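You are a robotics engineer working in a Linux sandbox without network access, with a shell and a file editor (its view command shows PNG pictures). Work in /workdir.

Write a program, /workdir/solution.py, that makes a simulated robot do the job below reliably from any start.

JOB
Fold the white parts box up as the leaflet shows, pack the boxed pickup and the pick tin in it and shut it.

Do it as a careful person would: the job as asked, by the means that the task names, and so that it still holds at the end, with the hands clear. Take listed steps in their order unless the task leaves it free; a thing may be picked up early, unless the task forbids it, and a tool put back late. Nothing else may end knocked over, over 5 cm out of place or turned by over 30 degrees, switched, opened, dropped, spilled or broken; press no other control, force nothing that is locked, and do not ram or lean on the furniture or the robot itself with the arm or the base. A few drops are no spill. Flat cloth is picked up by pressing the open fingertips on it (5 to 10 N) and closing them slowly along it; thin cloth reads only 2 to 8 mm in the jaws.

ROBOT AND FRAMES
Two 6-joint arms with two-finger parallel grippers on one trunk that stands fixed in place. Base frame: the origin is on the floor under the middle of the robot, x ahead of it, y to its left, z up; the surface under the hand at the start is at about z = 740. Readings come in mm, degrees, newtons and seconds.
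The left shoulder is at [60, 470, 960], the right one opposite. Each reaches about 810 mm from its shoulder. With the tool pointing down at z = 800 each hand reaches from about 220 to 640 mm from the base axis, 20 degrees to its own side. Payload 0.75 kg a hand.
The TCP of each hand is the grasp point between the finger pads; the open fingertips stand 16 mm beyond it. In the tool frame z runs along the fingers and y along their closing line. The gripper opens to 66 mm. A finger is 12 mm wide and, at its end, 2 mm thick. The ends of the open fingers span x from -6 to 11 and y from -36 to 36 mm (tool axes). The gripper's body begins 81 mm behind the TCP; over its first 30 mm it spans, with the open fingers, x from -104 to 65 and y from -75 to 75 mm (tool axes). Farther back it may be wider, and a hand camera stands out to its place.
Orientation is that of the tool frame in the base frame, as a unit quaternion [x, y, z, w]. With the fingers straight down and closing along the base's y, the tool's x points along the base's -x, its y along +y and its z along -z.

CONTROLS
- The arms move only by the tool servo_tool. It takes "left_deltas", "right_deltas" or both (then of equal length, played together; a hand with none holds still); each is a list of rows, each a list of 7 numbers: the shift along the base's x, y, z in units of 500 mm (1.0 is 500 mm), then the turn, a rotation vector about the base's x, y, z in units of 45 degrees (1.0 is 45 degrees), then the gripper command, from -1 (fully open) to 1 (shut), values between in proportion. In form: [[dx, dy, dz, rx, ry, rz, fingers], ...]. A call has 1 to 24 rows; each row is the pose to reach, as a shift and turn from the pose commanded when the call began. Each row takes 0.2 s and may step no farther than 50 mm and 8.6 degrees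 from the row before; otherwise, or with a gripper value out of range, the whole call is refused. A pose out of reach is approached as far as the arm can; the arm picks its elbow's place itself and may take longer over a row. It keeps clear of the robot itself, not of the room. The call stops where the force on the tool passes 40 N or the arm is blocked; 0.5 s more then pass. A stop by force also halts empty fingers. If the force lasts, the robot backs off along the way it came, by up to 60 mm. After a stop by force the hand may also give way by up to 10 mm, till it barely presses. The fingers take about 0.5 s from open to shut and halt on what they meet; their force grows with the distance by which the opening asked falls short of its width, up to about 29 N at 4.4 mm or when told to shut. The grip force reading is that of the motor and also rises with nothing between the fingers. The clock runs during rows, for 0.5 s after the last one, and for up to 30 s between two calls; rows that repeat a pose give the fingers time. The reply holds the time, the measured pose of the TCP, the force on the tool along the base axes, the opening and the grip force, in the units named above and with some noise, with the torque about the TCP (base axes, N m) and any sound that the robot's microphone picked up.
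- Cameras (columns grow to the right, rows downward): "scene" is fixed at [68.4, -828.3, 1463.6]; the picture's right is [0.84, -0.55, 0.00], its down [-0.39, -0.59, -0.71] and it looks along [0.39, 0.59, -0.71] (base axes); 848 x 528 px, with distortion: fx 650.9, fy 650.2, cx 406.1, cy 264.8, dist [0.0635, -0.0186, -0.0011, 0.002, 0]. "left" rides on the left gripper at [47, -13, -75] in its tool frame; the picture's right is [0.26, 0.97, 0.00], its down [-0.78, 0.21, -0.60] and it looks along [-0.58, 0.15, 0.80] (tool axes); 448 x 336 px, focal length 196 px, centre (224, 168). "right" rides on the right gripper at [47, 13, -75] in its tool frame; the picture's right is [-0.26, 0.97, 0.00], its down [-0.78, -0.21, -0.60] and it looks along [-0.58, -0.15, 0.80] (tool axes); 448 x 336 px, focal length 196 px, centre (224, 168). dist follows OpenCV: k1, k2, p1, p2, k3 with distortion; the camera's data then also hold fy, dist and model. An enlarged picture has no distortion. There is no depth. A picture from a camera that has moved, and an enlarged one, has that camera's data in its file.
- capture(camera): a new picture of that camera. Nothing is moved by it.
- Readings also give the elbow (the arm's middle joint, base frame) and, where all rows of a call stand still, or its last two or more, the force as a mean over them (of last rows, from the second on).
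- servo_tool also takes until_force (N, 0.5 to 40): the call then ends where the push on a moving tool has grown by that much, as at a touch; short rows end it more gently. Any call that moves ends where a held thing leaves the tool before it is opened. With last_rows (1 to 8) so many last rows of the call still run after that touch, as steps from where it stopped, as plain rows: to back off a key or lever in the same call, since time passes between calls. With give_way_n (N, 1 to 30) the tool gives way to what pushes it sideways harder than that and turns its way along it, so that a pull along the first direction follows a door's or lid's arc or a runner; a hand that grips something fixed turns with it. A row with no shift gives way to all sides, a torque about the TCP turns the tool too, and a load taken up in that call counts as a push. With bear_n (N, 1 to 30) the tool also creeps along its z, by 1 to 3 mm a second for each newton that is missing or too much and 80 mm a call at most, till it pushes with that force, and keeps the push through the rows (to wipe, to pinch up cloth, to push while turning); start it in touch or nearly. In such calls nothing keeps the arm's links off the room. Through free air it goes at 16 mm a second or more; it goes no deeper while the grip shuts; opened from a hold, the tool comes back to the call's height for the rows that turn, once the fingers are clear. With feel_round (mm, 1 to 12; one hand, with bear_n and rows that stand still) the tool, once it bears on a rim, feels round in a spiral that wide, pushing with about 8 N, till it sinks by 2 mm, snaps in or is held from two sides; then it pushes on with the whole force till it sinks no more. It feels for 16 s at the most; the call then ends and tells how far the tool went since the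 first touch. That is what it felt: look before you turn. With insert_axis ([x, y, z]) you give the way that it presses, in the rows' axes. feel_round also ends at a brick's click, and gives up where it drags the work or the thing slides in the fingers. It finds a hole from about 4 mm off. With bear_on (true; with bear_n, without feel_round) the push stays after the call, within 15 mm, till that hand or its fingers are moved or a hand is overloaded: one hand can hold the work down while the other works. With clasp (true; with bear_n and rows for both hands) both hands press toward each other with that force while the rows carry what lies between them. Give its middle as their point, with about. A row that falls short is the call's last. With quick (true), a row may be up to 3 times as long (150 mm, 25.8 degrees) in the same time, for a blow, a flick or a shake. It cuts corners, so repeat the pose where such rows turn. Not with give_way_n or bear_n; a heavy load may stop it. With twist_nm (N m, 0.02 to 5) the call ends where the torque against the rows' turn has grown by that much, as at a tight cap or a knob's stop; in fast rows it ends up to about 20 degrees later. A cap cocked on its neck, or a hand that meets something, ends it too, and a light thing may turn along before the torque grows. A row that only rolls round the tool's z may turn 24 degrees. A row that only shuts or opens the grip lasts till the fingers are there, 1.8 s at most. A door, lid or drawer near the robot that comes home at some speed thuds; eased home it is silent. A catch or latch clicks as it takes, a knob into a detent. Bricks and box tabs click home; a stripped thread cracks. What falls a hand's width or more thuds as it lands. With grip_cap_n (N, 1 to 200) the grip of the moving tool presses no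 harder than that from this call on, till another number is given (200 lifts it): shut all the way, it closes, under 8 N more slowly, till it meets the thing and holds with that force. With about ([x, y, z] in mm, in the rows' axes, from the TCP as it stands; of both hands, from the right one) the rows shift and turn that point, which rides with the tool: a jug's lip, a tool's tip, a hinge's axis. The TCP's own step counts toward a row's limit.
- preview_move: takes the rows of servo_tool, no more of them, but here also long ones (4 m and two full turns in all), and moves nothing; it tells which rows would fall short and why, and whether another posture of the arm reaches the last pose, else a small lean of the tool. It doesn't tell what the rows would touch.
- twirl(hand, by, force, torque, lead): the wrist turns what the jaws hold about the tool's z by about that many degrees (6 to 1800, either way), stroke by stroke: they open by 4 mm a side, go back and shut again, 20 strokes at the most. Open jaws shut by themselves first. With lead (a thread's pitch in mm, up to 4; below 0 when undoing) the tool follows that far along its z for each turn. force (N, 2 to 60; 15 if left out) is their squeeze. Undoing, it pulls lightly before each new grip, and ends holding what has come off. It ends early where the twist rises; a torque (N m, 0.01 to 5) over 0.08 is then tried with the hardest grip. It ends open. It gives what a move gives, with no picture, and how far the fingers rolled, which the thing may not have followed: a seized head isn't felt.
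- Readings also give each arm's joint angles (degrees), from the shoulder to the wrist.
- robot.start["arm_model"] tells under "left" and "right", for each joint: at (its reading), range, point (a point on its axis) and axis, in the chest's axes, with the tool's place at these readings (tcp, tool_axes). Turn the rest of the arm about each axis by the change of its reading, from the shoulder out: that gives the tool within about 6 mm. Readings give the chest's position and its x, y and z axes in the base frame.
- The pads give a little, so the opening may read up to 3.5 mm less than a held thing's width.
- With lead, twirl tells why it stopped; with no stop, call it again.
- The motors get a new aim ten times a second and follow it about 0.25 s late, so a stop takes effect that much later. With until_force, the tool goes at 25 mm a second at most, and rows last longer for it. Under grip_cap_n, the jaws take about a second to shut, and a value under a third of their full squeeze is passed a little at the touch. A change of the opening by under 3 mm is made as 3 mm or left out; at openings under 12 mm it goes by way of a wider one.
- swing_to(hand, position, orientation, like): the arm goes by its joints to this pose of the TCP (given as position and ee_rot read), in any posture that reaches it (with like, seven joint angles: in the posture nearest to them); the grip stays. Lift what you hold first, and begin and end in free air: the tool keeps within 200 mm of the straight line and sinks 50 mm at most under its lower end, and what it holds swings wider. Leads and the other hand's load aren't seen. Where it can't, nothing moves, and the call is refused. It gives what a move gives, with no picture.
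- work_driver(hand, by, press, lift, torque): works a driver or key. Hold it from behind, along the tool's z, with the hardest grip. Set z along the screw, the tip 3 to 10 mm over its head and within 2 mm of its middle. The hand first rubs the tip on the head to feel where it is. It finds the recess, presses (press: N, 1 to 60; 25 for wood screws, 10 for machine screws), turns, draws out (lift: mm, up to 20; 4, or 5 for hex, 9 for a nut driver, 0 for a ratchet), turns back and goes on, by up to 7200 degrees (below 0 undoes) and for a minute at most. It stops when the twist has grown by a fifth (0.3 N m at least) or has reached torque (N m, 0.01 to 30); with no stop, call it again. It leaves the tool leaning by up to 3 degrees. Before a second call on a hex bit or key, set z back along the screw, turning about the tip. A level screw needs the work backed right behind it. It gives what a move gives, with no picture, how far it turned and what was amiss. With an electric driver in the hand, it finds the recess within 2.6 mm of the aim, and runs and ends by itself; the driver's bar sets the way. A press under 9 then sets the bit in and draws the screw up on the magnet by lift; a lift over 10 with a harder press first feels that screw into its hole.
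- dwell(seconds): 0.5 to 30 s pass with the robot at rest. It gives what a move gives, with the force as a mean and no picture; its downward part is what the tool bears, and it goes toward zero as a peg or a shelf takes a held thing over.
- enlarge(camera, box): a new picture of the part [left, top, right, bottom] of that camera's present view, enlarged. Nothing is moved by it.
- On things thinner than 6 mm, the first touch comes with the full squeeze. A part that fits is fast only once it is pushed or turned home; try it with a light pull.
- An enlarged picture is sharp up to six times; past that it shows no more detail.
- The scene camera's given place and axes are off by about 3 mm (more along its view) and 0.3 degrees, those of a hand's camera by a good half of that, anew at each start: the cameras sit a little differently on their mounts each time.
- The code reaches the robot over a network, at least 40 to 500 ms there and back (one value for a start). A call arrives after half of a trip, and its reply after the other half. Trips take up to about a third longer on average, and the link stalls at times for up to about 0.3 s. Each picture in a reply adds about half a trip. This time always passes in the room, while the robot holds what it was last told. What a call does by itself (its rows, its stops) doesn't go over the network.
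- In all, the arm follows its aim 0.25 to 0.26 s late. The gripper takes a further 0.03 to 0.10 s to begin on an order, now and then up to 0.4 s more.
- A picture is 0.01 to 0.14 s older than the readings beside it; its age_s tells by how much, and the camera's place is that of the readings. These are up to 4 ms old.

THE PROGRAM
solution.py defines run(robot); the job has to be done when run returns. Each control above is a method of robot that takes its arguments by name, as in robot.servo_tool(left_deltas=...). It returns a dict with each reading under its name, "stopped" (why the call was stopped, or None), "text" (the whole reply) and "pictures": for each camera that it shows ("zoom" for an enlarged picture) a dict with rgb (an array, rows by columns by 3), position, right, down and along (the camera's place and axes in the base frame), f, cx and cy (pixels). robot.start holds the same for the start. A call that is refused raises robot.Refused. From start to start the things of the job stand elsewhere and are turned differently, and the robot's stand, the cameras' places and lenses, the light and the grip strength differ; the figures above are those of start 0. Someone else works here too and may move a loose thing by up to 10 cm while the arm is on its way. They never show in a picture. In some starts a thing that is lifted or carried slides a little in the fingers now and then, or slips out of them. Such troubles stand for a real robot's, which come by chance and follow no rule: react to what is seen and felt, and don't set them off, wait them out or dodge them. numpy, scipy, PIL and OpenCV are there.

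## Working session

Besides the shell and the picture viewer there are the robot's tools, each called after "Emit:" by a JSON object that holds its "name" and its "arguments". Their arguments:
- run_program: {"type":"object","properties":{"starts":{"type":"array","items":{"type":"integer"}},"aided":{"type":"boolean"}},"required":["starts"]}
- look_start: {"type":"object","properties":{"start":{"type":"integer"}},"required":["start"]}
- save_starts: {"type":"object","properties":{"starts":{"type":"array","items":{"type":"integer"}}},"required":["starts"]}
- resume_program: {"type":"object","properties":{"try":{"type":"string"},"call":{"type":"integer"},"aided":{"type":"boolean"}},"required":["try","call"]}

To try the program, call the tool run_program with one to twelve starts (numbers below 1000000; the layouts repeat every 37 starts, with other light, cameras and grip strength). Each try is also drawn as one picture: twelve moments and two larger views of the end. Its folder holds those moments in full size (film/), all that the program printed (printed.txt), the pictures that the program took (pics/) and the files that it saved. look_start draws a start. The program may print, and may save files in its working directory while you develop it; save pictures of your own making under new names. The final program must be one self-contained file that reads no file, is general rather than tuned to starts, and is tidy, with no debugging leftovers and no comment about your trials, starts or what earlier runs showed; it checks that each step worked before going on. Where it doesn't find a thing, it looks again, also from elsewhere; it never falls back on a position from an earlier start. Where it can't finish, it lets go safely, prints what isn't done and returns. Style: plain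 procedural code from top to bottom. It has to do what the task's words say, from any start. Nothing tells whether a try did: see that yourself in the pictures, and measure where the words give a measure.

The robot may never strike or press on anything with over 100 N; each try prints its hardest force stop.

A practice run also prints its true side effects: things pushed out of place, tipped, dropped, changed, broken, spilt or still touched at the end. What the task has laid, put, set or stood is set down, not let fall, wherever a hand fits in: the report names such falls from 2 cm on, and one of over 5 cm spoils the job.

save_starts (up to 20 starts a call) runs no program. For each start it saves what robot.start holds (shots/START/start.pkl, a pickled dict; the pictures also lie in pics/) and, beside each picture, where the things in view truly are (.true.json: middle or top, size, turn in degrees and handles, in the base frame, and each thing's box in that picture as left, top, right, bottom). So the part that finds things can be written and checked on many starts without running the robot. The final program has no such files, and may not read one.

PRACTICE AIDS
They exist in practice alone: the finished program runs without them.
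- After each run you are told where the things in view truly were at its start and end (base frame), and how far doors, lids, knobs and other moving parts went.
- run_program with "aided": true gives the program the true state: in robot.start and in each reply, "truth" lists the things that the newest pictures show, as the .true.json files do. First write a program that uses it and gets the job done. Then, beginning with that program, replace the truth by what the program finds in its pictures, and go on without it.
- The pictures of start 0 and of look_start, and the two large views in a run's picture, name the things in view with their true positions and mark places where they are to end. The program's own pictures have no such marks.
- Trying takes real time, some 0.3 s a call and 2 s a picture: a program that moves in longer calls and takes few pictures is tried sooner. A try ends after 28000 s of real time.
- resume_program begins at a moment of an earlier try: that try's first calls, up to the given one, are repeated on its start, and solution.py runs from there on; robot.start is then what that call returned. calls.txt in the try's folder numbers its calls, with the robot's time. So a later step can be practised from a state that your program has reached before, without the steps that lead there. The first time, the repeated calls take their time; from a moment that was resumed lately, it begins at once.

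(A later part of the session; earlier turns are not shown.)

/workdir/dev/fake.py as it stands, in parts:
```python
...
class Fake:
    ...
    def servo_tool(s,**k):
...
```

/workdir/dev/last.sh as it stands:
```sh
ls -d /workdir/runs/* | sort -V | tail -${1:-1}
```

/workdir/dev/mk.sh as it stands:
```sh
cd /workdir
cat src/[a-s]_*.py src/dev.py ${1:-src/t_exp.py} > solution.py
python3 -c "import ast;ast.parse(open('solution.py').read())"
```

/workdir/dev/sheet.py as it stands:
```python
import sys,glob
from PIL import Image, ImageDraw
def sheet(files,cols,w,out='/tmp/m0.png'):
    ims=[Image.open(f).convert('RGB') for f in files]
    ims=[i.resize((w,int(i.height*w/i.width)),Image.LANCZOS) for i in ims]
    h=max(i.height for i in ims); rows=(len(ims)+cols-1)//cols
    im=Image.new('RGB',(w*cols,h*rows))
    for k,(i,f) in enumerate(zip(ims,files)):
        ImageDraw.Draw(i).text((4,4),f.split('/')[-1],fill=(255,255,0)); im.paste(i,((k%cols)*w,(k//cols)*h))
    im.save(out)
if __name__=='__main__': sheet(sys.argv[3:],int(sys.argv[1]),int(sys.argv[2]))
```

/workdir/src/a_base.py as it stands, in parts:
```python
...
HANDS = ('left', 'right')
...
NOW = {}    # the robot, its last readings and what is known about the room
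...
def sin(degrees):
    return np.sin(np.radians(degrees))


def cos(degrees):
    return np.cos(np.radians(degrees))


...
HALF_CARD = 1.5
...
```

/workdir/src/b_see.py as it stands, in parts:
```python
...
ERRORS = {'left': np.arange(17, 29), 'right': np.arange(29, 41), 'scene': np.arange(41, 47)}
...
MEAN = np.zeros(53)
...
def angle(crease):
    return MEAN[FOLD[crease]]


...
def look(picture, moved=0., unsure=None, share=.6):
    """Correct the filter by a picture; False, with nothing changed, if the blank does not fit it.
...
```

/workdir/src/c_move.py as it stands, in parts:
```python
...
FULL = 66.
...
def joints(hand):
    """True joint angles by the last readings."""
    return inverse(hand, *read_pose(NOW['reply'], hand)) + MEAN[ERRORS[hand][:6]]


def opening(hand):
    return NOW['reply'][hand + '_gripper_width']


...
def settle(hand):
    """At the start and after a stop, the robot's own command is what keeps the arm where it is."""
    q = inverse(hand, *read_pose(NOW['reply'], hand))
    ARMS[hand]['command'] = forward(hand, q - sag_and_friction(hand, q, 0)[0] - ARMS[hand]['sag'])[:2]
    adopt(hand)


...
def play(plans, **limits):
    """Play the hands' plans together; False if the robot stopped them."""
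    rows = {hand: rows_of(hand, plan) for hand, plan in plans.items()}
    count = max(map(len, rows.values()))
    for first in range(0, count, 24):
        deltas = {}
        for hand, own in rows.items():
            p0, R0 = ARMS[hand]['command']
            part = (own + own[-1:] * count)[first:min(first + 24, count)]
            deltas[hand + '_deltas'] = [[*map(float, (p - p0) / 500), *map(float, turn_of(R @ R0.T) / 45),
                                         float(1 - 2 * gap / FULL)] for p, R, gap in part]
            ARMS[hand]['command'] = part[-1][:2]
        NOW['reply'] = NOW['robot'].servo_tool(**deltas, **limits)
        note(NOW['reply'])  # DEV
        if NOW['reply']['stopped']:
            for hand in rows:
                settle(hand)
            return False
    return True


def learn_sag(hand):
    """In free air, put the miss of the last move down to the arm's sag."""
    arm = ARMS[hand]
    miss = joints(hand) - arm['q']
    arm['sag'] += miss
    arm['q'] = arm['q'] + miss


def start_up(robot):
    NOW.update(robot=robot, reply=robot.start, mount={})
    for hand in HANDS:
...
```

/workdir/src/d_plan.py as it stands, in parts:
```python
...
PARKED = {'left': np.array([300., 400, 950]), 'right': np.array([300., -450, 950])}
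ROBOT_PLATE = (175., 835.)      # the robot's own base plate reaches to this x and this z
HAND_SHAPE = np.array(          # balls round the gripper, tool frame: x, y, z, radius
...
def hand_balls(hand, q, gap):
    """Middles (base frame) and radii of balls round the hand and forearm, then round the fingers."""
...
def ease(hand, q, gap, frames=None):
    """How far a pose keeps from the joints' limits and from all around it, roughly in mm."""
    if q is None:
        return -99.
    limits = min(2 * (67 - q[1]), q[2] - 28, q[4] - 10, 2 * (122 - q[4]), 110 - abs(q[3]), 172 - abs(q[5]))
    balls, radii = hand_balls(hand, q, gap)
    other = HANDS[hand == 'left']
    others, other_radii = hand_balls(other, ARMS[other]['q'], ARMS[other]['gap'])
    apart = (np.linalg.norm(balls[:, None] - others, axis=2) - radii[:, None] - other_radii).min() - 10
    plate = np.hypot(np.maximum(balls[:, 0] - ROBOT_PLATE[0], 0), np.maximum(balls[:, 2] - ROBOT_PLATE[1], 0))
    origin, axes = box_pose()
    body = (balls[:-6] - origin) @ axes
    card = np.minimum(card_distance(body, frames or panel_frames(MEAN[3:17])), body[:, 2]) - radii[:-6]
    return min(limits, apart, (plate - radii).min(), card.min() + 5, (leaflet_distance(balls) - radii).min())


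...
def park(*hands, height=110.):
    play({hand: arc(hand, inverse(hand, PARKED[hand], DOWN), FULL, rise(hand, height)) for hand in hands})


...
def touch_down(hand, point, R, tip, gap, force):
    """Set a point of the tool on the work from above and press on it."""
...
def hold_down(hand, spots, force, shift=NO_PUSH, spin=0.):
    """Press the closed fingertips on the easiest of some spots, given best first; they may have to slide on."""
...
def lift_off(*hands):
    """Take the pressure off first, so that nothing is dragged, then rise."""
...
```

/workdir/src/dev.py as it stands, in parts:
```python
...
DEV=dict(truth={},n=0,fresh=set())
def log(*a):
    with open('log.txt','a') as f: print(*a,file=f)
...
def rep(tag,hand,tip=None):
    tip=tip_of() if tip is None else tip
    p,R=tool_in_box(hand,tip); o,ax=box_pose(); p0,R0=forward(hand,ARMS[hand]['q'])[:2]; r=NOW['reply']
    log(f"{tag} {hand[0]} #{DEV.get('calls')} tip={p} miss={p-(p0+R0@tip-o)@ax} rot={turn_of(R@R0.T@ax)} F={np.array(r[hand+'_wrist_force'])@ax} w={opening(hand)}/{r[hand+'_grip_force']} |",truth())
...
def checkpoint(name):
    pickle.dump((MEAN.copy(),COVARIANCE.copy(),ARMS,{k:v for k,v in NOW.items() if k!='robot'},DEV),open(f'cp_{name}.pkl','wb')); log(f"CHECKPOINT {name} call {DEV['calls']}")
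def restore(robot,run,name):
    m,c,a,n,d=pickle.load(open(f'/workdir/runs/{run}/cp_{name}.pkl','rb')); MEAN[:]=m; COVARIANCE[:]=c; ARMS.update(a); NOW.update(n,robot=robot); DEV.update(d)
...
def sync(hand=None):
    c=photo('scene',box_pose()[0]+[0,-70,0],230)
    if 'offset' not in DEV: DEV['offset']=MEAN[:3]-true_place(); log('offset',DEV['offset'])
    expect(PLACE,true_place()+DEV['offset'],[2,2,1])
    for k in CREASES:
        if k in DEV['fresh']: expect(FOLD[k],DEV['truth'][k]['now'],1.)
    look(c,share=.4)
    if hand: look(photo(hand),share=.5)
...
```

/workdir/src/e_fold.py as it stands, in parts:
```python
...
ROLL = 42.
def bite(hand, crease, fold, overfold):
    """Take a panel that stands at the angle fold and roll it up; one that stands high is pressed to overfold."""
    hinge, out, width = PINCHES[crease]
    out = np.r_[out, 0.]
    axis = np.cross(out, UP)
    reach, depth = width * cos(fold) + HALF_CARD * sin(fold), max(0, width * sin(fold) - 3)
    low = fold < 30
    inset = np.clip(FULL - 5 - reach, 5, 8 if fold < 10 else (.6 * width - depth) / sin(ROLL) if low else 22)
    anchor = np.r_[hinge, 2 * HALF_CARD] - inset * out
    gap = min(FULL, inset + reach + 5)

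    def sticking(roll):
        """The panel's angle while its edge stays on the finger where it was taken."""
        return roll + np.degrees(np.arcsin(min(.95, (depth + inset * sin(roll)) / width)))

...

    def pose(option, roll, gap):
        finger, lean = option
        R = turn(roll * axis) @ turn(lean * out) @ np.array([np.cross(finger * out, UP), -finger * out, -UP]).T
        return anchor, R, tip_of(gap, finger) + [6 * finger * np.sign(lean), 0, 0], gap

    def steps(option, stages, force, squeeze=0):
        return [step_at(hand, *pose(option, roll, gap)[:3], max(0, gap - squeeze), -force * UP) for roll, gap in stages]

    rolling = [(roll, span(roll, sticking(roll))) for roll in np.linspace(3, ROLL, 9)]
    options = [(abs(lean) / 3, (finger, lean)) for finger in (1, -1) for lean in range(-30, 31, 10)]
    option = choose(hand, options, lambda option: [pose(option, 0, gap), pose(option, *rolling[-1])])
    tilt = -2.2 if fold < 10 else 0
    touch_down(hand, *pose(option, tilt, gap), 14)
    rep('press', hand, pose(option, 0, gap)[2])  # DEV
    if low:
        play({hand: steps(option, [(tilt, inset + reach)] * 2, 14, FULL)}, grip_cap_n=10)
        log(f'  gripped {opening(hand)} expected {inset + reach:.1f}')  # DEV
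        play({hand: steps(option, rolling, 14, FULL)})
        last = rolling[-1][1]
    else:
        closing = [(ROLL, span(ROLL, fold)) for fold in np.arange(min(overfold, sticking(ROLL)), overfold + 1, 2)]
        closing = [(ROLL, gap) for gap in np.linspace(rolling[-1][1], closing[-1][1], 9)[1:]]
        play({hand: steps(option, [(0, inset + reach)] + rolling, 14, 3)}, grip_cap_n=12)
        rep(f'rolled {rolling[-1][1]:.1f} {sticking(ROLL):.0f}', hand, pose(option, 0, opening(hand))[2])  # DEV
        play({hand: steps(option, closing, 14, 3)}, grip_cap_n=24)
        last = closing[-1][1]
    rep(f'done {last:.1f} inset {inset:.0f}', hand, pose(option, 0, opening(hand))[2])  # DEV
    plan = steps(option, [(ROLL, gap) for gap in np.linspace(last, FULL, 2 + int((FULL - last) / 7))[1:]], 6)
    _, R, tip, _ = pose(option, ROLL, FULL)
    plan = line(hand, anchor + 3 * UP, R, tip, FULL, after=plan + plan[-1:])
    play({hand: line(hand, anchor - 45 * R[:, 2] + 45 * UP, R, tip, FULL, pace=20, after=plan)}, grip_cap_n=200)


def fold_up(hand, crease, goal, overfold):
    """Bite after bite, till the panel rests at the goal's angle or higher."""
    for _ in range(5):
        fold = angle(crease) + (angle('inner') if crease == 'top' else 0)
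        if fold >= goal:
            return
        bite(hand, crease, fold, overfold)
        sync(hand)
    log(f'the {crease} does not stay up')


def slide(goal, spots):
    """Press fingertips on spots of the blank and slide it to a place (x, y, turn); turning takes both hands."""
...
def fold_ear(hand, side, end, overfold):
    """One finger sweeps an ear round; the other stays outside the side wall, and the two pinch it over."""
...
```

Emit:
{"name": "resume_program", "arguments": {"try": "runs/018_start12", "call": 34, "aided": true}}

```text
start 12: the program ran to its end; ended at 102 s after 21 calls; force stops 0; side effects: po box is still touched; picture: runs/019_start12/film.png
truly, at the start (base frame, mm): white parts box middle [425.0, -79.0, 741.0], turned -175.0 degrees; boxed pickup middle [501.0, 188.0, 750.0], turned -14.0 degrees; white parts box inside top [425.0, -81.0, 743.0], turned -175.0 degrees; pick tin middle [392.0, 169.0, 749.0], turned -171.0 degrees; white parts box right side middle [313.0, -88.0, 741.0], turned to -0.0 degrees (shut 90.0, open 0.0); white parts box right back ear middle [321.0, -194.0, 741.0], turned to 0.0 degrees (shut 90.0, open 0.0); white parts box back wall middle [433.0, -186.0, 741.0], turned to -0.0 degrees (shut 90.0, open 0.0); white parts box right front ear middle [304.0, 20.0, 741.0], turned to -0.0 degrees (shut 90.0, open 0.0); white parts box front wall middle [416.0, 28.0, 741.0], turned to -0.0 degrees (shut 90.0, open 0.0); white parts box right lid wing middle [340.0, -299.0, 741.0], turned to 0.0 degrees (shut 90.0, open 0.0); white parts box inner wall middle [412.0, 85.0, 741.0], turned to -0.0 degrees (shut 90.0, open 0.0); white parts box wall top middle [414.0, 57.0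, 741.0], turned to -0.0 degrees (shut 90.0, open 0.0); white parts box lid middle [441.0, -287.0, 741.0], turned to 0.0 degrees (shut 90.0, open 0.0); white parts box left side middle [536.0, -70.0, 741.0], turned to 0.0 degrees (shut 90.0, open 0.0); white parts box left back ear middle [545.0, -176.0, 741.0], turned to 0.0 degrees (shut 90.0, open 0.0); green power lead middle [390.0, 421.0, 743.0]
truly, at the end (base frame, mm): white parts box middle [358.0, -99.0, 741.0], turned -178.0 degrees; boxed pickup middle [501.0, 188.0, 750.0], turned -14.0 degrees; white parts box inside top [358.0, -101.0, 743.0], turned -178.0 degrees; pick tin middle [392.0, 169.0, 749.0], turned -171.0 degrees; white parts box left side middle [470.0, -95.0, 741.0], turned to 0.1 degrees (shut 90.0, open 0.0); white parts box left back ear middle [474.0, -202.0, 741.0], turned to 0.1 degrees (shut 90.0, open 0.0); white parts box left front ear middle [466.0, 12.0, 742.0], turned to 0.0 degrees (shut 90.0, open 0.0); white parts box back wall middle [362.0, -206.0, 741.0], turned to 0.1 degrees (shut 90.0, open 0.0); white parts box front wall middle [355.0, 8.0, 742.0], turned to 0.1 degrees (shut 90.0, open 0.0); white parts box wall top middle [354.0, 37.0, 742.0], turned to 0.5 degrees (shut 90.0, open 0.0); white parts box left lid wing middle [467.0, -308.0, 742.0], turned to 0.3 degrees (shut 90.0, open 0.0); white parts box inner wall middle [353.0, 65.0, 742.0], turned to -0.0 degrees (shut 90.0, open 0.0); white parts box right side middle [246.0, -103.0, 742.0], turned to 0.1 degrees (shut 90.0, open 0.0); white parts box lid middle [365.0, -308.0, 742.0], turned to -0.0 degrees (shut 90.0, open 0.0); green power lead middle [390.0, 421.0, 743.0]; white parts box right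 back ear middle [250.0, -210.0, 742.0], turned to 0.0 degrees (shut 90.0, open 0.0)
truly, parts that move: white parts box right side turns from 90 (shut) to 0 (open) degrees: -0 at the start, -0 to 0.1 on the way, 0.1 at the end; white parts box right back ear turns from 90 (shut) to 0 (open) degrees: 0 at the start, 0 to 0 on the way, 0 at the end; white parts box back wall turns from 90 (shut) to 0 (open) degrees: -0 at the start, -0 to 0.1 on the way, 0.1 at the end; white parts box right front ear turns from 90 (shut) to 0 (open) degrees: -0 at the start, -0 to 0.1 on the way, 0.1 at the end; white parts box front wall turns from 90 (shut) to 0 (open) degrees: -0 at the start, -0 to 0.1 on the way, 0.1 at the end; white parts box right lid wing turns from 90 (shut) to 0 (open) degrees: 0 at the start, 0 to 0.4 on the way, 0.4 at the end; white parts box inner wall turns from 90 (shut) to 0 (open) degrees: -0 at the start, -0 to -0 on the way, -0 at the end; white parts box wall top turns from 90 (shut) to 0 (open) degrees: -0 at the start, -0 to 0.6 on the way, 0.5 at the end
```

```bash
cd /workdir; d=$(sh dev/last.sh); cut -c1-330 $d/log.txt
```

```text
-30 90 right hand would fall short: row 9, 10, 11, 12, 13, 14, 15, 16, 17 (row 9: the arm would meet the robot's body; short by 4.0 mm and 0.0 degrees; no clear posture reaches the last pose from here)
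-30 -90 right hand would fall short: row 9, 10, 11, 12, 13, 14, 15, 16, 17 (row 9: the arm would meet the robot's body; short by 4.0 mm and 0.0 degrees; no clear posture reaches the last pose from here)
-120 90 right hand would fall short: row 9, 10, 11, 12, 13, 14, 15, 16, 17 (row 9: the arm would meet the robot's body; short by 4.0 mm and 0.0 degrees; no clear posture reaches the last pose from here)
-120 -90 right hand would fall short: row 9, 10, 11, 12, 13, 14, 15, 16, 17 (row 9: the arm would meet the robot's body; short by 4.0 mm and 0.0 degrees; no clear posture reaches the last pose from here)
-220 90 right hand would fall short: row 9, 10, 11, 12, 13, 14, 15, 16, 17 (row 9: the arm would meet the robot's body; short by 4.0 mm and 0.0 degrees; no clear posture reaches the last pose from here)
-220 -90 right hand would fall short: row 9, 10, 11, 12, 13, 14, 15, 16, 17 (row 9: the arm would meet the robot's body; short by 4.0 mm and 0.0 degrees; no clear posture reaches the last pose from here)
-330 90 right hand would fall short: row 9, 10, 11, 12, 13, 14, 15, 16, 17 (row 9: the arm would meet the robot's body; short by 4.0 mm and 0.0 degrees; no clear posture reaches the last pose from here)
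-330 -90 right hand would fall short: row 9, 10, 11, 12, 13, 14, 15, 16, 17 (row 9: the arm would meet the robot's body; short by 4.0 mm and 0.0 degrees; no clear posture reaches the last pose from here)
roll r #44 tip=[ 79.6 -16.9  40.6] miss=[ 1.1 -1.9  0.6] rot=[-0.2  0.1 -0.6] F=[ 4.8  4.2 -2.2] w=59.8/0.1 | T=1 box=360,-98,742,2 t0
[ 44.7  42.4  76.3 -11.1  52.2 -41.1] [43.7, 42.4, 0.0, 76.0, -7.2, 53.2, -39.9]
roll r #45 tip=[ 80.6 -16.9  40.1] miss=[ 2.1 -1.9  0.1] rot=[ 0.1 -0.1 -1.1] F=[ 3.5  4.2 -2.5] w=59.8/0.0 | T=1 box=360,-98,742,2 t0
[ 49.3  37.2  89.3 -33.5  38.7 -18.9] [48.2, 37.2, 0.0, 88.9, -29.6, 39.6, -17.3]
roll r #46 tip=[ 81.5 -16.7  40.8] miss=[ 3.  -1.7  0.8] rot=[ 0.2 -0.1 -0.9] F=[ 3.   4.3 -3.3] w=59.8/0.2 | T=1 box=360,-98,742,2 t0
[ 53.8  35.7  98.3 -64.8  35.6  13.3] [52.7, 35.7, 0.0, 97.7, -60.3, 36.5, 14.1]
roll r #50 tip=[ 79.  -13.2   3.6] miss=[0.5 1.8 0.6] rot=[ 0.2  0.3 -0.4] F=[ 3.2  2.4 14.1] w=59.2/0.1 | T=1 box=360,-98,741,2 t0
[ 44.7  46.3  76.8 -11.9  47.9 -40. ] [43.9, 46.4, 0.0, 76.1, -7.4, 48.8, -39.1]
roll r #51 tip=[ 78.7 -12.3   3.9] miss=[0.2 2.7 0.9] rot=[ 0.9  0.5 -1.6] F=[ 2.1  0.9 14.9] w=58.8/0.1 | T=1 box=360,-98,741,2 t0
[ 49.3  41.6  89.4 -37.   34.9 -14.5] [48.4, 41.7, 0.0, 88.5, -31.5, 36.1, -13.4]
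roll r #52 tip=[ 78.4 -11.6   4.5] miss=[-0.1  3.4  1.5] rot=[ 1.7  0.6 -1.5] F=[ 0.2  0.7 15.7] w=58.1/0.1 |  box=360,-97,741,2 t0
[ 53.8  40.7  97.9 -70.9  33.8  20.8] [52.9, 40.5, 0.0, 97.2, -65.0, 34.0, 21.9]
```

```bash
cd /workdir; cat > src/t_exp.py <<'EOF'
def run(robot):
    log(robot.start['text'][:1500])
    for k in range(3): log(robot.dwell(seconds=1)['text'][:900].replace('\n',' | ')[330:])
EOF
sh dev/mk.sh
```

```text
(no output)
```

Emit:
{"name": "resume_program", "arguments": {"try": "runs/018_start12", "call": 82}}

```text
start 12: the program ran to its end; ended at 205 s after 3 calls; force stops 1, the hardest at 41 N; side effects: po box is still touched; picture: runs/020_start12/film.png
truly, at the start (base frame, mm): white parts box middle [425.0, -79.0, 741.0], turned -175.0 degrees; boxed pickup middle [501.0, 188.0, 750.0], turned -14.0 degrees; white parts box inside top [425.0, -81.0, 743.0], turned -175.0 degrees; pick tin middle [392.0, 169.0, 749.0], turned -171.0 degrees; white parts box right side middle [313.0, -88.0, 741.0], turned to -0.0 degrees (shut 90.0, open 0.0); white parts box right back ear middle [321.0, -194.0, 741.0], turned to 0.0 degrees (shut 90.0, open 0.0); white parts box back wall middle [433.0, -186.0, 741.0], turned to -0.0 degrees (shut 90.0, open 0.0); white parts box right front ear middle [304.0, 20.0, 741.0], turned to -0.0 degrees (shut 90.0, open 0.0); white parts box front wall middle [416.0, 28.0, 741.0], turned to -0.0 degrees (shut 90.0, open 0.0); white parts box right lid wing middle [340.0, -299.0, 741.0], turned to 0.0 degrees (shut 90.0, open 0.0); white parts box inner wall middle [412.0, 85.0, 741.0], turned to -0.0 degrees (shut 90.0, open 0.0); white parts box wall top middle [414.0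, 57.0, 741.0], turned to -0.0 degrees (shut 90.0, open 0.0); white parts box lid middle [441.0, -287.0, 741.0], turned to 0.0 degrees (shut 90.0, open 0.0); white parts box left side middle [536.0, -70.0, 741.0], turned to 0.0 degrees (shut 90.0, open 0.0); white parts box left back ear middle [545.0, -176.0, 741.0], turned to 0.0 degrees (shut 90.0, open 0.0); green power lead middle [390.0, 421.0, 743.0]
truly, at the end (base frame, mm): white parts box middle [318.0, -61.0, 741.0], turned 179.0 degrees; boxed pickup middle [501.0, 188.0, 750.0], turned -14.0 degrees; white parts box inside top [318.0, -62.0, 743.0], turned 179.0 degrees; pick tin middle [392.0, 169.0, 749.0], turned -171.0 degrees; white parts box left side middle [430.0, -62.0, 742.0], turned to 0.6 degrees (shut 90.0, open 0.0); white parts box back wall middle [317.0, -168.0, 741.0], turned to 0.1 degrees (shut 90.0, open 0.0); white parts box left back ear middle [429.0, -169.0, 742.0], turned to 0.7 degrees (shut 90.0, open 0.0); white parts box front wall middle [320.0, 47.0, 742.0], turned to 0.4 degrees (shut 90.0, open 0.0); white parts box left front ear middle [432.0, 45.0, 742.0], turned to 0.3 degrees (shut 90.0, open 0.0); white parts box right side middle [206.0, -59.0, 745.0], turned to 9.0 degrees (shut 90.0, open 0.0); white parts box wall top middle [320.0, 75.0, 742.0], turned to 0.1 degrees (shut 90.0, open 0.0); white parts box right back ear middle [205.0, -166.0, 745.0], turned to -0.0 degrees (shut 90.0, open 0.0); white parts box lid middle [315.0, -270.0, 742.0], turned to -0.1 degrees (shut 90.0, open 0.0); white parts box left lid wing middle [417.0, -275.0, 742.0], turned to 0.3 degrees (shut 90.0, open 0.0); white parts box inner wall middle [321.0, 104.0, 742.0], turned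 to -0.0 degrees (shut 90.0, open 0.0); white parts box right front ear middle [208.0, 48.0, 745.0], turned to -0.2 degrees (shut 90.0, open 0.0)
truly, parts that move: white parts box right side turns from 90 (shut) to 0 (open) degrees: -0 at the start, -0 to 28.1 on the way, 9 at the end; white parts box right back ear turns from 90 (shut) to 0 (open) degrees: 0 at the start, 0 to 0.7 on the way, -0 at the end; white parts box back wall turns from 90 (shut) to 0 (open) degrees: -0 at the start, -0 to 0.1 on the way, 0.1 at the end; white parts box right front ear turns from 90 (shut) to 0 (open) degrees: -0 at the start, -0.2 to 0.3 on the way, -0.2 at the end; white parts box front wall turns from 90 (shut) to 0 (open) degrees: -0 at the start, -0 to 0.4 on the way, 0.4 at the end; white parts box right lid wing turns from 90 (shut) to 0 (open) degrees: 0 at the start, 0 to 1.2 on the way, 1.2 at the end; white parts box inner wall turns from 90 (shut) to 0 (open) degrees: -0 at the start, -0 to -0 on the way, -0 at the end; white parts box wall top turns from 90 (shut) to 0 (open) degrees: -0 at the start, -0 to 0.6 on the way, 0.1 at the end
```

```bash
cd /workdir; d=$(sh dev/last.sh); cut -c1-630 $d/log.txt; ls $d/film;  python3 dev/sheet.py 2 800 $(ls $d/film/* | tail -2)
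```

```text
time: 200.6
left_position: [291.9, 406.7, 951.1]
left_ee_rot: [0.024, 1.0, 0.011, -0.009]
left_wrist_force: [0.3, 0.6, -0.1]
left_torque: [-0.01, -0.02, -0.01]
left_gripper_width: 66.0
left_grip_force: 0.0
left_joint angles: [16.0, -17.4, 0.0, 129.6, -1.0, 69.2, 13.5]
left_elbow: [28.9, 479.2, 1263.9]
right_position: [372.8, -94.0, 764.8]
right_ee_rot: [0.718, -0.677, -0.104, -0.12]
right_wrist_force: [3.7, -1.1, 21.7]
right_torque: [-0.24, -0.02, 0.07]
right_gripper_width: 0.0
right_grip_force: 13.9
right_joint angles: [45.3, 36.8, 0.0, 97.8, 22.3, 33.8, -65.5]
right_elbow: [219.9, -309.1, 1165.0]
right joints allow a turn about the tool's z of: [240.0, -110.0]
chest position: [-0.4, -0.1, 959.9]
chest axes: [[1.0, 0.0, 0.0003], [0.0, 1.0, 0.0], [-0.0003, 0.0, 1.0]]
stops so far: 1, the hardest at 41 N
lbow: [28.9, 479.2, 1263.9] | right_position: [372.7, -94.1, 764.7] | right_ee_rot: [0.719, -0.677, -0.103, -0.121] | right_wrist_force: [3.6, 0.7, 21.6] | right_mean force: [3.53, -0.61, 20.6] | right_torque: [-0.23, -0.01, 0.09] | right_gripper_width: 0.0 | right_grip_force: 13.3 | right_joint angles: [45.3, 36.7, 0.0, 98.0, 22.3, 33.5, -65.6] | right_elbow: [219.9, -309.1, 1165.0] | chest position: [-0.4, -0.1, 959.9] | chest axes: [[1.0, 0.0, 0.0002], [0.0, 1.0, 0.0], [-0.0002, 0.0, 1.0]] | stops so far: 1, the hardest at 41 N
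w: [28.9, 479.2, 1263.9] | right_position: [372.7, -94.1, 764.7] | right_ee_rot: [0.719, -0.677, -0.104, -0.122] | right_wrist_force: [3.1, -0.2, 20.4] | right_mean force: [3.81, -0.48, 20.78] | right_torque: [-0.2, -0.06, 0.11] | right_gripper_width: 0.0 | right_grip_force: 13.7 | right_joint angles: [45.3, 36.7, 0.0, 98.0, 22.3, 33.5, -65.6] | right_elbow: [219.9, -309.1, 1165.0] | chest position: [-0.4, -0.1, 959.9] | chest axes: [[1.0, 0.0, 0.0002], [0.0, 1.0, 0.0], [-0.0002, 0.0, 1.0]] | stops so far: 1, the hardest at 41 N
lbow: [28.9, 479.2, 1263.9] | right_position: [372.7, -94.1, 764.7] | right_ee_rot: [0.719, -0.677, -0.104, -0.122] | right_wrist_force: [5.3, -0.8, 20.5] | right_mean force: [3.93, -0.57, 20.66] | right_torque: [-0.22, -0.1, 0.06] | right_gripper_width: 0.0 | right_grip_force: 13.6 | right_joint angles: [45.3, 36.7, 0.0, 98.0, 22.3, 33.4, -65.6] | right_elbow: [219.1, -309.0, 1164.9] | chest position: [-0.4, -0.1, 959.9] | chest axes: [[1.0, 0.0, 0.0002], [0.0, 1.0, 0.0], [-0.0002, 0.0, 1.0]] | stops so far: 1, the hardest at 41 N
00_74s.png
01_80s.png
02_94s.png
03_101s.png
04_107s.png
05_120s.png
06_129s.png
07_146s.png
08_158s.png
09_170s.png
10_197s.png
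11_205s.png
```

View /tmp/m0.png

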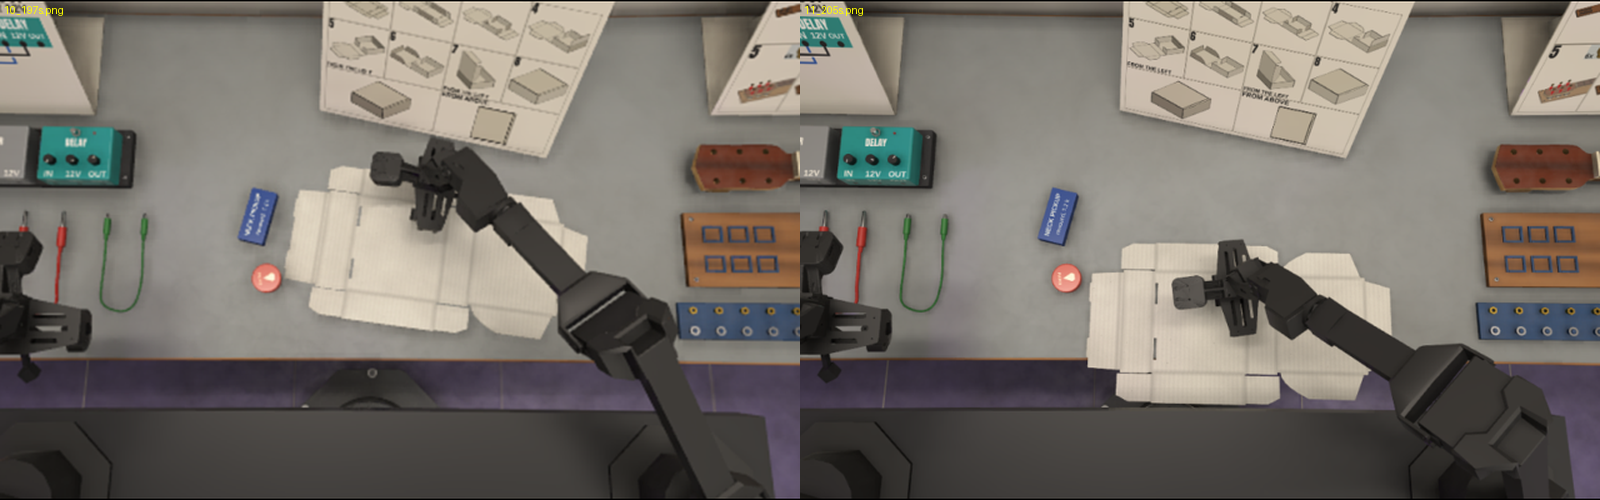

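```bash
cd /workdir; cat > src/t_exp.py <<'EOF'
def run(robot):
    rows=np.array([[ -3.6,-1.3,1.3,-0.4,-4.6,-0.7,33.],[ -7.1,-2.7,2.2,-0.8,-9.,-1.2,33.],[-10.3,-4.4,2.7,-1.2,-13.4,-1.8,33.],[-13.3,-6.3,3.1,-1.6,-17.9,-2.4,33.],[-16.,-8.3,3.3,-2.1,-22.6,-3.,33.],[-18.5,-10.,3.4,-2.4,-27.3,-3.6,33.],[-21.,-11.5,3.3,-2.6,-32.,-4.,33.],[-23.7,-14.,2.5,-3.1,-36.7,-4.5,33.],[-26.7,-16.3,0.1,-3.6,-41.2,-4.7,33.],[-26.7,-16.3,0.1,-3.6,-41.2,-4.7,33.]])/[500,500,500,45,45,45,33]
    sh=lambda r:log(r['time'],r['right_position'],r['right_joint angles'],r['right_wrist_force'],r['right_gripper_width'],r['right_grip_force'],r['stopped'])
    sh(robot.start); sh(robot.servo_tool(right_deltas=rows.tolist()))
    sh(robot.servo_tool(right_deltas=[[0,0,0,0,0,0,1]]*3))
    sh(robot.servo_tool(right_deltas=[[0,0,.02,0,0,0,1],[0,0,.04,0,0,0,1],[0,0,.04,0,0,0,1]]))
    sh(robot.servo_tool(right_deltas=[[0,0,.02,0,0,0,1],[0,0,.04,0,0,0,1],[0,0,.04,0,0,0,1]]))
EOF
sh dev/mk.sh
```

```text
(no output)
```

Emit:
{"name": "resume_program", "arguments": {"try": "runs/018_start12", "call": 89}}

```text
start 12: the program ran to its end; ended at 226 s after 4 calls; force stops 0; side effects: none; picture: runs/021_start12/film.png
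truly, at the start (base frame, mm): white parts box middle [425.0, -79.0, 741.0], turned -175.0 degrees; boxed pickup middle [501.0, 188.0, 750.0], turned -14.0 degrees; white parts box inside top [425.0, -81.0, 743.0], turned -175.0 degrees; pick tin middle [392.0, 169.0, 749.0], turned -171.0 degrees; white parts box right side middle [313.0, -88.0, 741.0], turned to -0.0 degrees (shut 90.0, open 0.0); white parts box right back ear middle [321.0, -194.0, 741.0], turned to 0.0 degrees (shut 90.0, open 0.0); white parts box back wall middle [433.0, -186.0, 741.0], turned to -0.0 degrees (shut 90.0, open 0.0); white parts box right front ear middle [304.0, 20.0, 741.0], turned to -0.0 degrees (shut 90.0, open 0.0); white parts box front wall middle [416.0, 28.0, 741.0], turned to -0.0 degrees (shut 90.0, open 0.0); white parts box right lid wing middle [340.0, -299.0, 741.0], turned to 0.0 degrees (shut 90.0, open 0.0); white parts box inner wall middle [412.0, 85.0, 741.0], turned to -0.0 degrees (shut 90.0, open 0.0); white parts box wall top middle [414.0, 57.0, 741.0], turned to -0.0 degrees (shut 90.0, open 0.0); white parts box lid middle [441.0, -287.0, 741.0], turned to 0.0 degrees (shut 90.0, open 0.0); white parts box left side middle [536.0, -70.0, 741.0], turned to 0.0 degrees (shut 90.0, open 0.0); white parts box left back ear middle [545.0, -176.0, 741.0], turned to 0.0 degrees (shut 90.0, open 0.0); green power lead middle [390.0, 421.0, 743.0]
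truly, at the end (base frame, mm): white parts box middle [285.0, -67.0, 741.0], turned 178.0 degrees; boxed pickup middle [501.0, 188.0, 750.0], turned -14.0 degrees; pick tin middle [392.0, 169.0, 749.0], turned -171.0 degrees; white parts box left side middle [395.0, -70.0, 751.0], turned to 21.8 degrees (shut 90.0, open 0.0); white parts box left back ear middle [392.0, -177.0, 751.0], turned to 0.7 degrees (shut 90.0, open 0.0); white parts box left front ear middle [398.0, 37.0, 751.0], turned to 0.2 degrees (shut 90.0, open 0.0); white parts box back wall middle [282.0, -175.0, 742.0], turned to 0.0 degrees (shut 90.0, open 0.0); white parts box front wall middle [288.0, 40.0, 742.0], turned to 0.0 degrees (shut 90.0, open 0.0); white parts box wall top middle [289.0, 69.0, 742.0], turned to 0.1 degrees (shut 90.0, open 0.0); white parts box inner wall middle [290.0, 97.0, 742.0], turned to -0.0 degrees (shut 90.0, open 0.0); white parts box right side middle [173.0, -64.0, 746.0], turned to 9.0 degrees (shut 90.0, open 0.0); white parts box left lid wing middle [381.0, -283.0, 742.0], turned to 0.3 degrees (shut 90.0, open 0.0); white parts box lid middle [279.0, -277.0, 742.0], turned to -0.0 degrees (shut 90.0, open 0.0); green power lead middle [390.0, 421.0, 743.0]; white parts box right front ear middle [176.0, 43.0, 745.0], turned to -0.2 degrees (shut 90.0, open 0.0); green power plug middle [483.0, 388.0, 745.0], turned -90.0 degrees
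truly, parts that move: white parts box right side turns from 90 (shut) to 0 (open) degrees: -0 at the start, -0 to 9 on the way, 9 at the end; white parts box right back ear turns from 90 (shut) to 0 (open) degrees: 0 at the start, 0 to 0 on the way, -0 at the end; white parts box back wall turns from 90 (shut) to 0 (open) degrees: -0 at the start, -0 to 0.1 on the way, 0 at the end; white parts box right front ear turns from 90 (shut) to 0 (open) degrees: -0 at the start, -0.2 to -0 on the way, -0.2 at the end; white parts box front wall turns from 90 (shut) to 0 (open) degrees: -0 at the start, -0 to 0.4 on the way, 0 at the end; white parts box right lid wing turns from 90 (shut) to 0 (open) degrees: 0 at the start, 0 to 0 on the way, 0 at the end; white parts box inner wall turns from 90 (shut) to 0 (open) degrees: -0 at the start, -0 to -0 on the way, -0 at the end; white parts box wall top turns from 90 (shut) to 0 (open) degrees: -0 at the start, -0 to 0.1 on the way, 0.1 at the end
```

```bash
cd /workdir; d=$(sh dev/last.sh); cut -c1-630 $d/log.txt
```

```text
218.3 [399.0, -73.8, 761.2] [47.1, 48.9, 0.0, 71.6, 7.1, 60.5, -44.1] [2.5, 4.4, 9.1] 63.2 9.1 None
221.0 [381.7, -86.8, 773.1] [62.5, 38.9, 0.0, 99.7, -59.6, 39.1, 25.0] [5.1, 4.5, 14.7] 54.4 6.3 None
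223.0 [375.3, -90.1, 764.7] [63.0, 39.5, 0.0, 100.2, -59.1, 39.1, 25.4] [-0.4, -0.8, 0.0] 23.1 0.0 stopped in row 3 (right hand): the held thing left the tool; the commanded pose is now the measured one
224.4 [374.8, -91.6, 776.6] [62.9, 37.8, 0.0, 100.2, -56.5, 40.5, 22.1] [1.1, 2.9, -3.0] 0.0 9.9 None
225.6 [376.0, -90.4, 796.4] [62.9, 35.2, 0.0, 100.2, -54.6, 41.7, 19.4] [1.5, 3.7, -3.6] 0.0 10.6 None
```

```bash
cd /workdir
python3 - <<'EOF'
p='src/c_move.py'; s=open(p).read()
s=s.replace("        if NOW['reply']['stopped']:\n","        if NOW['reply']['stopped'] or 'out of reach' in NOW['reply']['text']:\n")
s=s.replace('''    miss = joints(hand) - arm['q']
    arm['sag'] += miss
    arm['q'] = arm['q'] + miss
''','''    miss = joints(hand) - arm['q']
    if np.abs(miss + arm['sag']).max() > 5:
        arm['sag'] = np.zeros(6)
        settle(hand)
    else:
        arm.update(sag=arm['sag'] + miss, q=arm['q'] + miss)
''')
open(p,'w').write(s)
p='src/d_plan.py'; s=open(p).read()
s=s.replace("ROBOT_PLATE = (175., 835.) ","ROBOT_PLATE = (178., 850.) ")
s=s.replace('''    plate = np.hypot(np.maximum(balls[:, 0] - ROBOT_PLATE[0], 0), np.maximum(balls[:, 2] - ROBOT_PLATE[1], 0))
''','''    as_read = hand_balls(hand, q - MEAN[ERRORS[hand][:6]], gap)[0]
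    plate = np.linalg.norm(np.maximum(np.minimum(balls, as_read)[:, [0, 2]] - ROBOT_PLATE, 0), axis=1)
''')
open(p,'w').write(s)
p='src/e_fold.py'; s=open(p).read()
s=s.replace("tilt = -2.2 if","tilt = -2.8 if").replace("* 2, 14, FULL)}, grip_cap_n=10)",", 14, FULL)}, grip_cap_n=12)").replace("[(tilt, inset + reach)] ,","[(tilt, inset + reach)],")
open(p,'w').write(s)
EOF
cat > src/t_exp.py <<'EOF'
def run(robot):
    restore(robot,'017_start12','cal'); sync()
    slide(np.array([395,-100,0.]),{'left':[(0,110),(0,165)],'right':[(0,-210),(0,-150)]}); park(*HANDS); sync()
    checkpoint('placed')
    fold_up('right','far side',78,150); fold_up('right','near side',78,150); park('right'); sync(); checkpoint('sides')
    hold_down('left',[(0,110),(0,165)],12)
    for side in ('far','near'): fold_ear('right',side,'back',143); sync()
    lift_off('left'); park('left'); hold_down('right',[(0,-150),(0,-210)],12)
    for side in ('far','near'): fold_ear('left',side,'front',143); sync()
    lift_off('right'); park(*HANDS); sync(); checkpoint('ears')
EOF
sh dev/mk.sh
```

```text
(no output)
```

Emit:
{"name": "resume_program", "arguments": {"try": "runs/017_start12", "call": 23, "aided": true}}

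```text
start 12: the program crashed; ended at 171 s after 51 calls; force stops 0; side effects: none; picture: runs/022_start12/film.png
truly, at the start (base frame, mm): white parts box middle [425.0, -79.0, 741.0], turned -175.0 degrees; boxed pickup middle [501.0, 188.0, 750.0], turned -14.0 degrees; white parts box inside top [425.0, -81.0, 743.0], turned -175.0 degrees; pick tin middle [392.0, 169.0, 749.0], turned -171.0 degrees; white parts box right side middle [313.0, -88.0, 741.0], turned to -0.0 degrees (shut 90.0, open 0.0); white parts box right back ear middle [321.0, -194.0, 741.0], turned to 0.0 degrees (shut 90.0, open 0.0); white parts box back wall middle [433.0, -186.0, 741.0], turned to -0.0 degrees (shut 90.0, open 0.0); white parts box right front ear middle [304.0, 20.0, 741.0], turned to -0.0 degrees (shut 90.0, open 0.0); white parts box front wall middle [416.0, 28.0, 741.0], turned to -0.0 degrees (shut 90.0, open 0.0); white parts box right lid wing middle [340.0, -299.0, 741.0], turned to 0.0 degrees (shut 90.0, open 0.0); white parts box inner wall middle [412.0, 85.0, 741.0], turned to -0.0 degrees (shut 90.0, open 0.0); white parts box wall top middle [414.0, 57.0, 741.0], turned to -0.0 degrees (shut 90.0, open 0.0); white parts box lid middle [441.0, -287.0, 741.0], turned to 0.0 degrees (shut 90.0, open 0.0); white parts box left side middle [536.0, -70.0, 741.0], turned to 0.0 degrees (shut 90.0, open 0.0); white parts box left back ear middle [545.0, -176.0, 741.0], turned to 0.0 degrees (shut 90.0, open 0.0); green power lead middle [390.0, 421.0, 743.0]
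truly, at the end (base frame, mm): white parts box middle [353.0, -100.0, 741.0], turned 177.0 degrees; boxed pickup middle [501.0, 188.0, 750.0], turned -14.0 degrees; white parts box inside top [353.0, -101.0, 743.0], turned 177.0 degrees; pick tin middle [392.0, 169.0, 749.0], turned -171.0 degrees; white parts box left side middle [449.0, -105.0, 765.0], turned to 68.9 degrees (shut 90.0, open 0.0); white parts box left back ear middle [443.0, -212.0, 765.0], turned to -0.3 degrees (shut 90.0, open 0.0); white parts box left front ear middle [455.0, 2.0, 765.0], turned to -0.3 degrees (shut 90.0, open 0.0); white parts box back wall middle [347.0, -207.0, 742.0], turned to 0.0 degrees (shut 90.0, open 0.0); white parts box front wall middle [359.0, 8.0, 742.0], turned to 0.2 degrees (shut 90.0, open 0.0); white parts box wall top middle [361.0, 36.0, 742.0], turned to 0.1 degrees (shut 90.0, open 0.0); white parts box right side middle [241.0, -93.0, 742.0], turned to 0.4 degrees (shut 90.0, open 0.0); white parts box inner wall middle [362.0, 65.0, 742.0], turned to -0.0 degrees (shut 90.0, open 0.0); green power lead middle [390.0, 421.0, 743.0]; white parts box right front ear middle [247.0, 14.0, 742.0], turned to 0.3 degrees (shut 90.0, open 0.0); white parts box lid middle [341.0, -309.0, 742.0], turned to -0.0 degrees (shut 90.0, open 0.0); white parts box left lid wing middle [442.0, -318.0, 742.0], turned to 0.3 degrees (shut 90.0, open 0.0)
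truly, parts that move: white parts box right side turns from 90 (shut) to 0 (open) degrees: -0 at the start, -0 to 0.4 on the way, 0.4 at the end; white parts box right back ear turns from 90 (shut) to 0 (open) degrees: 0 at the start, 0 to 0.3 on the way, 0.2 at the end; white parts box back wall turns from 90 (shut) to 0 (open) degrees: -0 at the start, -0.1 to 0.2 on the way, 0 at the end; white parts box right front ear turns from 90 (shut) to 0 (open) degrees: -0 at the start, -0 to 0.3 on the way, 0.3 at the end; white parts box front wall turns from 90 (shut) to 0 (open) degrees: -0 at the start, -0 to 0.3 on the way, 0.2 at the end; white parts box right lid wing turns from 90 (shut) to 0 (open) degrees: 0 at the start, 0 to 0.2 on the way, 0.2 at the end; white parts box inner wall turns from 90 (shut) to 0 (open) degrees: -0 at the start, -0 to -0 on the way, -0 at the end; white parts box wall top turns from 90 (shut) to 0 (open) degrees: -0 at the start, -0 to 0.3 on the way, 0.1 at the end
Traceback (most recent call last):
  File "solution.py", line 881, in run
    fold_up('right','far side',78,150); fold_up('right','near side',78,150); park('right'); sync(); checkpoint('sides')
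                                        ~~~~~~~^^^^^^^^^^^^^^^^^^^^^^^^^^^^
  File "solution.py", line 751, in fold_up
    bite(hand, crease, fold, overfold)
    ~~~~^^^^^^^^^^^^^^^^^^^^^^^^^^^^^^
  File "solution.py", line 722, in bite
    option = choose(hand, options, lambda option: [pose(option, 0, gap), pose(option, *rolling[-1])])
  File "solution.py", line 595, in choose
    raise Failed(f'the {hand} hand has no room for its work')
<run_path>.Failed: the right hand has no room for its work
```

```bash
cd /workdir; d=$(sh dev/last.sh); grep -v ' look.* r ' $d/log.txt | sed 's/rot=\[[^]]*\]//' | cut -c1-200
```

```text
offset [ 2.9 -3.4 -0.1]
  look12 s 487/487  box=427.2,-82.1,4.5 ||  box=425,-79,741,5 t0
  choose left margin 25 cost 2.0 #6
  choose right margin 18 cost 5.2 #162
  look13 s 498/500  box=396.4,-100.6,1.8 ||  box=394,-97,742,2 t0
CHECKPOINT placed call 34
  choose right margin 13 cost 0.0 #3
press r #37 tip=[ 79.3 -17.6   2.8] miss=[ 0.8 -2.6 -0.2]  F=[-5.7 -3.9 18.3] w=64.9/0.0 |  box=394,-97,741,2 t0
  gripped 58.1 expected 59.7
done 57.5 inset 8 r #39 tip=[ 89.5 -20.4   4.6] miss=[-10.4  -5.4 -17.7]  F=[-0.1 -0.5  3. ] w=0.0/17.0 | Sf=9 box=396,-98,741,1 t0
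  look14 s 402/402 Sf=9 box=392.6,-102.2,1.0 || Sf=9 box=390,-99,742,1 t0
  choose right margin 16 cost 0.0 #3
press r #45 tip=[ 79.8 -15.5   2. ] miss=[ 1.3 -0.5 -1. ]  F=[-0.9  0.4 18.1] w=66.0/0.1 | Sf=9 box=390,-99,741,1 t0
  gripped 48.3 expected 59.3
done 56.8 inset 8 r #47 tip=[ 82.7 -14.9   4.3] miss=[ 0.7  0.1 -1.9]  F=[ 4.4  0.5 13.7] w=47.3/10.2 | Sf=54 box=386,-98,741,-1 t0
  look16 s 397/397 Sf=23 box=387.0,-101.6,-1.1 || Sf=23 box=384,-98,741,-1 t0
  choose right margin 21 cost 0.0 #3
press r #53 tip=[ 76.1 -15.    2.2] miss=[ 2.4  0.  -0.8]  F=[-2.6 -2.1 14.8] w=66.0/0.1 | Sf=23 box=384,-98,741,-1 t0
  gripped 43.9 expected 61.0
done 55.1 inset 13 r #55 tip=[ 80.  -15.3   4.4] miss=[ 1.6 -0.3 -2.8]  F=[ 5.5  3.  11.1] w=42.5/9.8 | Sf=66 box=378,-98,741,-3 t0
  look18 s 384/400 Sf=31 box=376.7,-101.9,-2.6 || Sf=32 box=374,-99,741,-3 t0
  choose right margin 25 cost 0.0 #3
press r #61 tip=[ 71.5 -13.    2. ] miss=[ 1.  2. -1.]  F=[ 1.9  2.4 15.7] w=65.6/0.2 | Sf=32 box=374,-99,741,-3 t0
rolled 51.4 84 r #62 tip=[ 72.6 -11.8   4.4] miss=[1.1 3.2 0.5]  F=[ 3.8  5.  13.4] w=48.6/5.0 | Sf=77 box=374,-99,741,-3 t0
done 10.0 inset 16 r #63 tip=[ 77.1 -14.1  10.6] miss=[16.2  0.9 16.2]  F=[ 4.   0.7 30.3] w=35.7/21.2 | Sf=71 box=362,-102,741,-2 t0
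  look20 s 357/377 Sf=38 box=360.2,-101.6,-3.2 || Sf=39 box=358,-98,741,-3 t0
  choose right margin 25 cost 0.0 #3
press r #69 tip=[ 67.4 -15.4   2.1] miss=[ 0.3 -0.4 -0.9]  F=[-0.3 -0.1 15.6] w=66.0/0.0 | Sf=39 box=358,-98,741,-3 t0
rolled 45.8 96 r #70 tip=[ 67.9 -13.8   4.2] miss=[-0.6  1.2 -0.2]  F=[ 4.3  2.7 15.3] w=41.8/0.1 | Sf=95 box=358,-98,741,-3 t0
done 11.7 inset 19 r #71 tip=[ 70.9 -16.1   4.8] miss=[ 3.  -1.1  1.1]  F=[ 4.1  2.1 15.1] w=9.5/6.8 | Sf=134 box=357,-99,741,-3 t0
  look22 s 334/369 Sf=68 box=355.5,-103.1,-3.3 || Sf=69 box=353,-100,741,-3 t0
the far side does not stay up
  choose right margin -9 cost 0.0 #10
```

```bash
cd /workdir; python3 - <<'EOF'
p='src/e_fold.py'; s=open(p).read()
a=s.index("    low = fold < 30"); b=s.index("    def pose(option")
s=s[:a]+'''    low = fold < 36
    inset = np.clip(FULL - 5 - reach, 5, 8 if fold < 10 else max(8, (.6 * width - depth) / sin(ROLL)) if low else 36)
    anchor = np.r_[hinge, 2 * HALF_CARD] - inset * out
    gap = min(FULL, inset + reach + 5)

    def sticking(roll):
        """The panel's angle while its edge stays on the finger where it was taken."""
        return roll + np.degrees(np.arcsin(min(.95, (depth + inset * sin(roll)) / width)))

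    def span(roll, fold):
        """The opening at which the outer finger holds the panel at an angle."""
        if fold - roll < 90:
            return width * cos(fold - roll) + HALF_CARD * sin(fold - roll) + inset * cos(roll) - 3 * sin(roll)
        return (HALF_CARD + inset * sin(fold) + 3.3 * cos(fold)) / sin(fold - roll)

'''+s[b:]
a=s.index("    tilt = -2.8"); b=s.index("    rep(f'done")
s=s[:a]+'''    tilt = -2.8 if fold < 4 else 0
    touch_down(hand, *pose(option, tilt, gap), 17)
    rep('press', hand, pose(option, 0, gap)[2])  # DEV
    if low:
        play({hand: steps(option, [(tilt, inset + reach)], 17, FULL)}, grip_cap_n=8.5)
        log(f'  gripped {opening(hand)} expected {inset + reach:.1f}')  # DEV
        play({hand: steps(option, rolling, 17, FULL)})
        last = rolling[-1][1]
    else:
        last = span(ROLL, overfold)
        play({hand: steps(option, [(0, inset + reach)] + rolling, 17, 2)}, grip_cap_n=10)
        rep(f'rolled {rolling[-1][1]:.1f} {sticking(ROLL):.0f}', hand, pose(option, 0, opening(hand))[2])  # DEV
        play({hand: steps(option, [(ROLL, gap) for gap in np.linspace(rolling[-1][1], last, 9)[1:]], 17, 2)}, grip_cap_n=18)
'''+s[b:]
s=s.replace('''    for _ in range(5):
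        fold = angle(crease) + (angle('inner') if crease == 'top' else 0)
        if fold >= goal:
            return
''','''    for _ in range(7):
        fold = angle(crease) + (angle('inner') if crease == 'top' else 0)
        if fold >= goal:
            return
        low, high = (385, 420) if crease.startswith('near') else (350, 400)
        if not low <= MEAN[0] <= high:
            slide(np.array([(low + high) / 2, -100, MEAN[2]]), {'right': [(0, -30)]})
            sync()
''')
open(p,'w').write(s)
EOF
cat > src/t_exp.py <<'EOF'
def run(robot):
    restore(robot,'022_start12','placed')
    fold_up('right','far side',81,153); fold_up('right','near side',81,153); park('right'); sync(); checkpoint('sides')
    hold_down('left',[(0,110),(0,165)],12)
    for side in ('far','near'): fold_ear('right',side,'back',143); sync()
    lift_off('left'); park('left'); hold_down('right',[(0,-150),(0,-210)],12)
    for side in ('far','near'): fold_ear('left',side,'front',143); sync()
    lift_off('right'); park(*HANDS); sync(); checkpoint('ears')
EOF
cat > dev/lg.sh <<'EOF'
d=$(sh /workdir/dev/last.sh); echo $d; grep -v ' look.* [rl] ' $d/log.txt | sed 's/rot=\[[^]]*\]//; s/  */ /g' | cut -c1-${1:-210}
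EOF
sh dev/mk.sh
```

```text
(no output)
```

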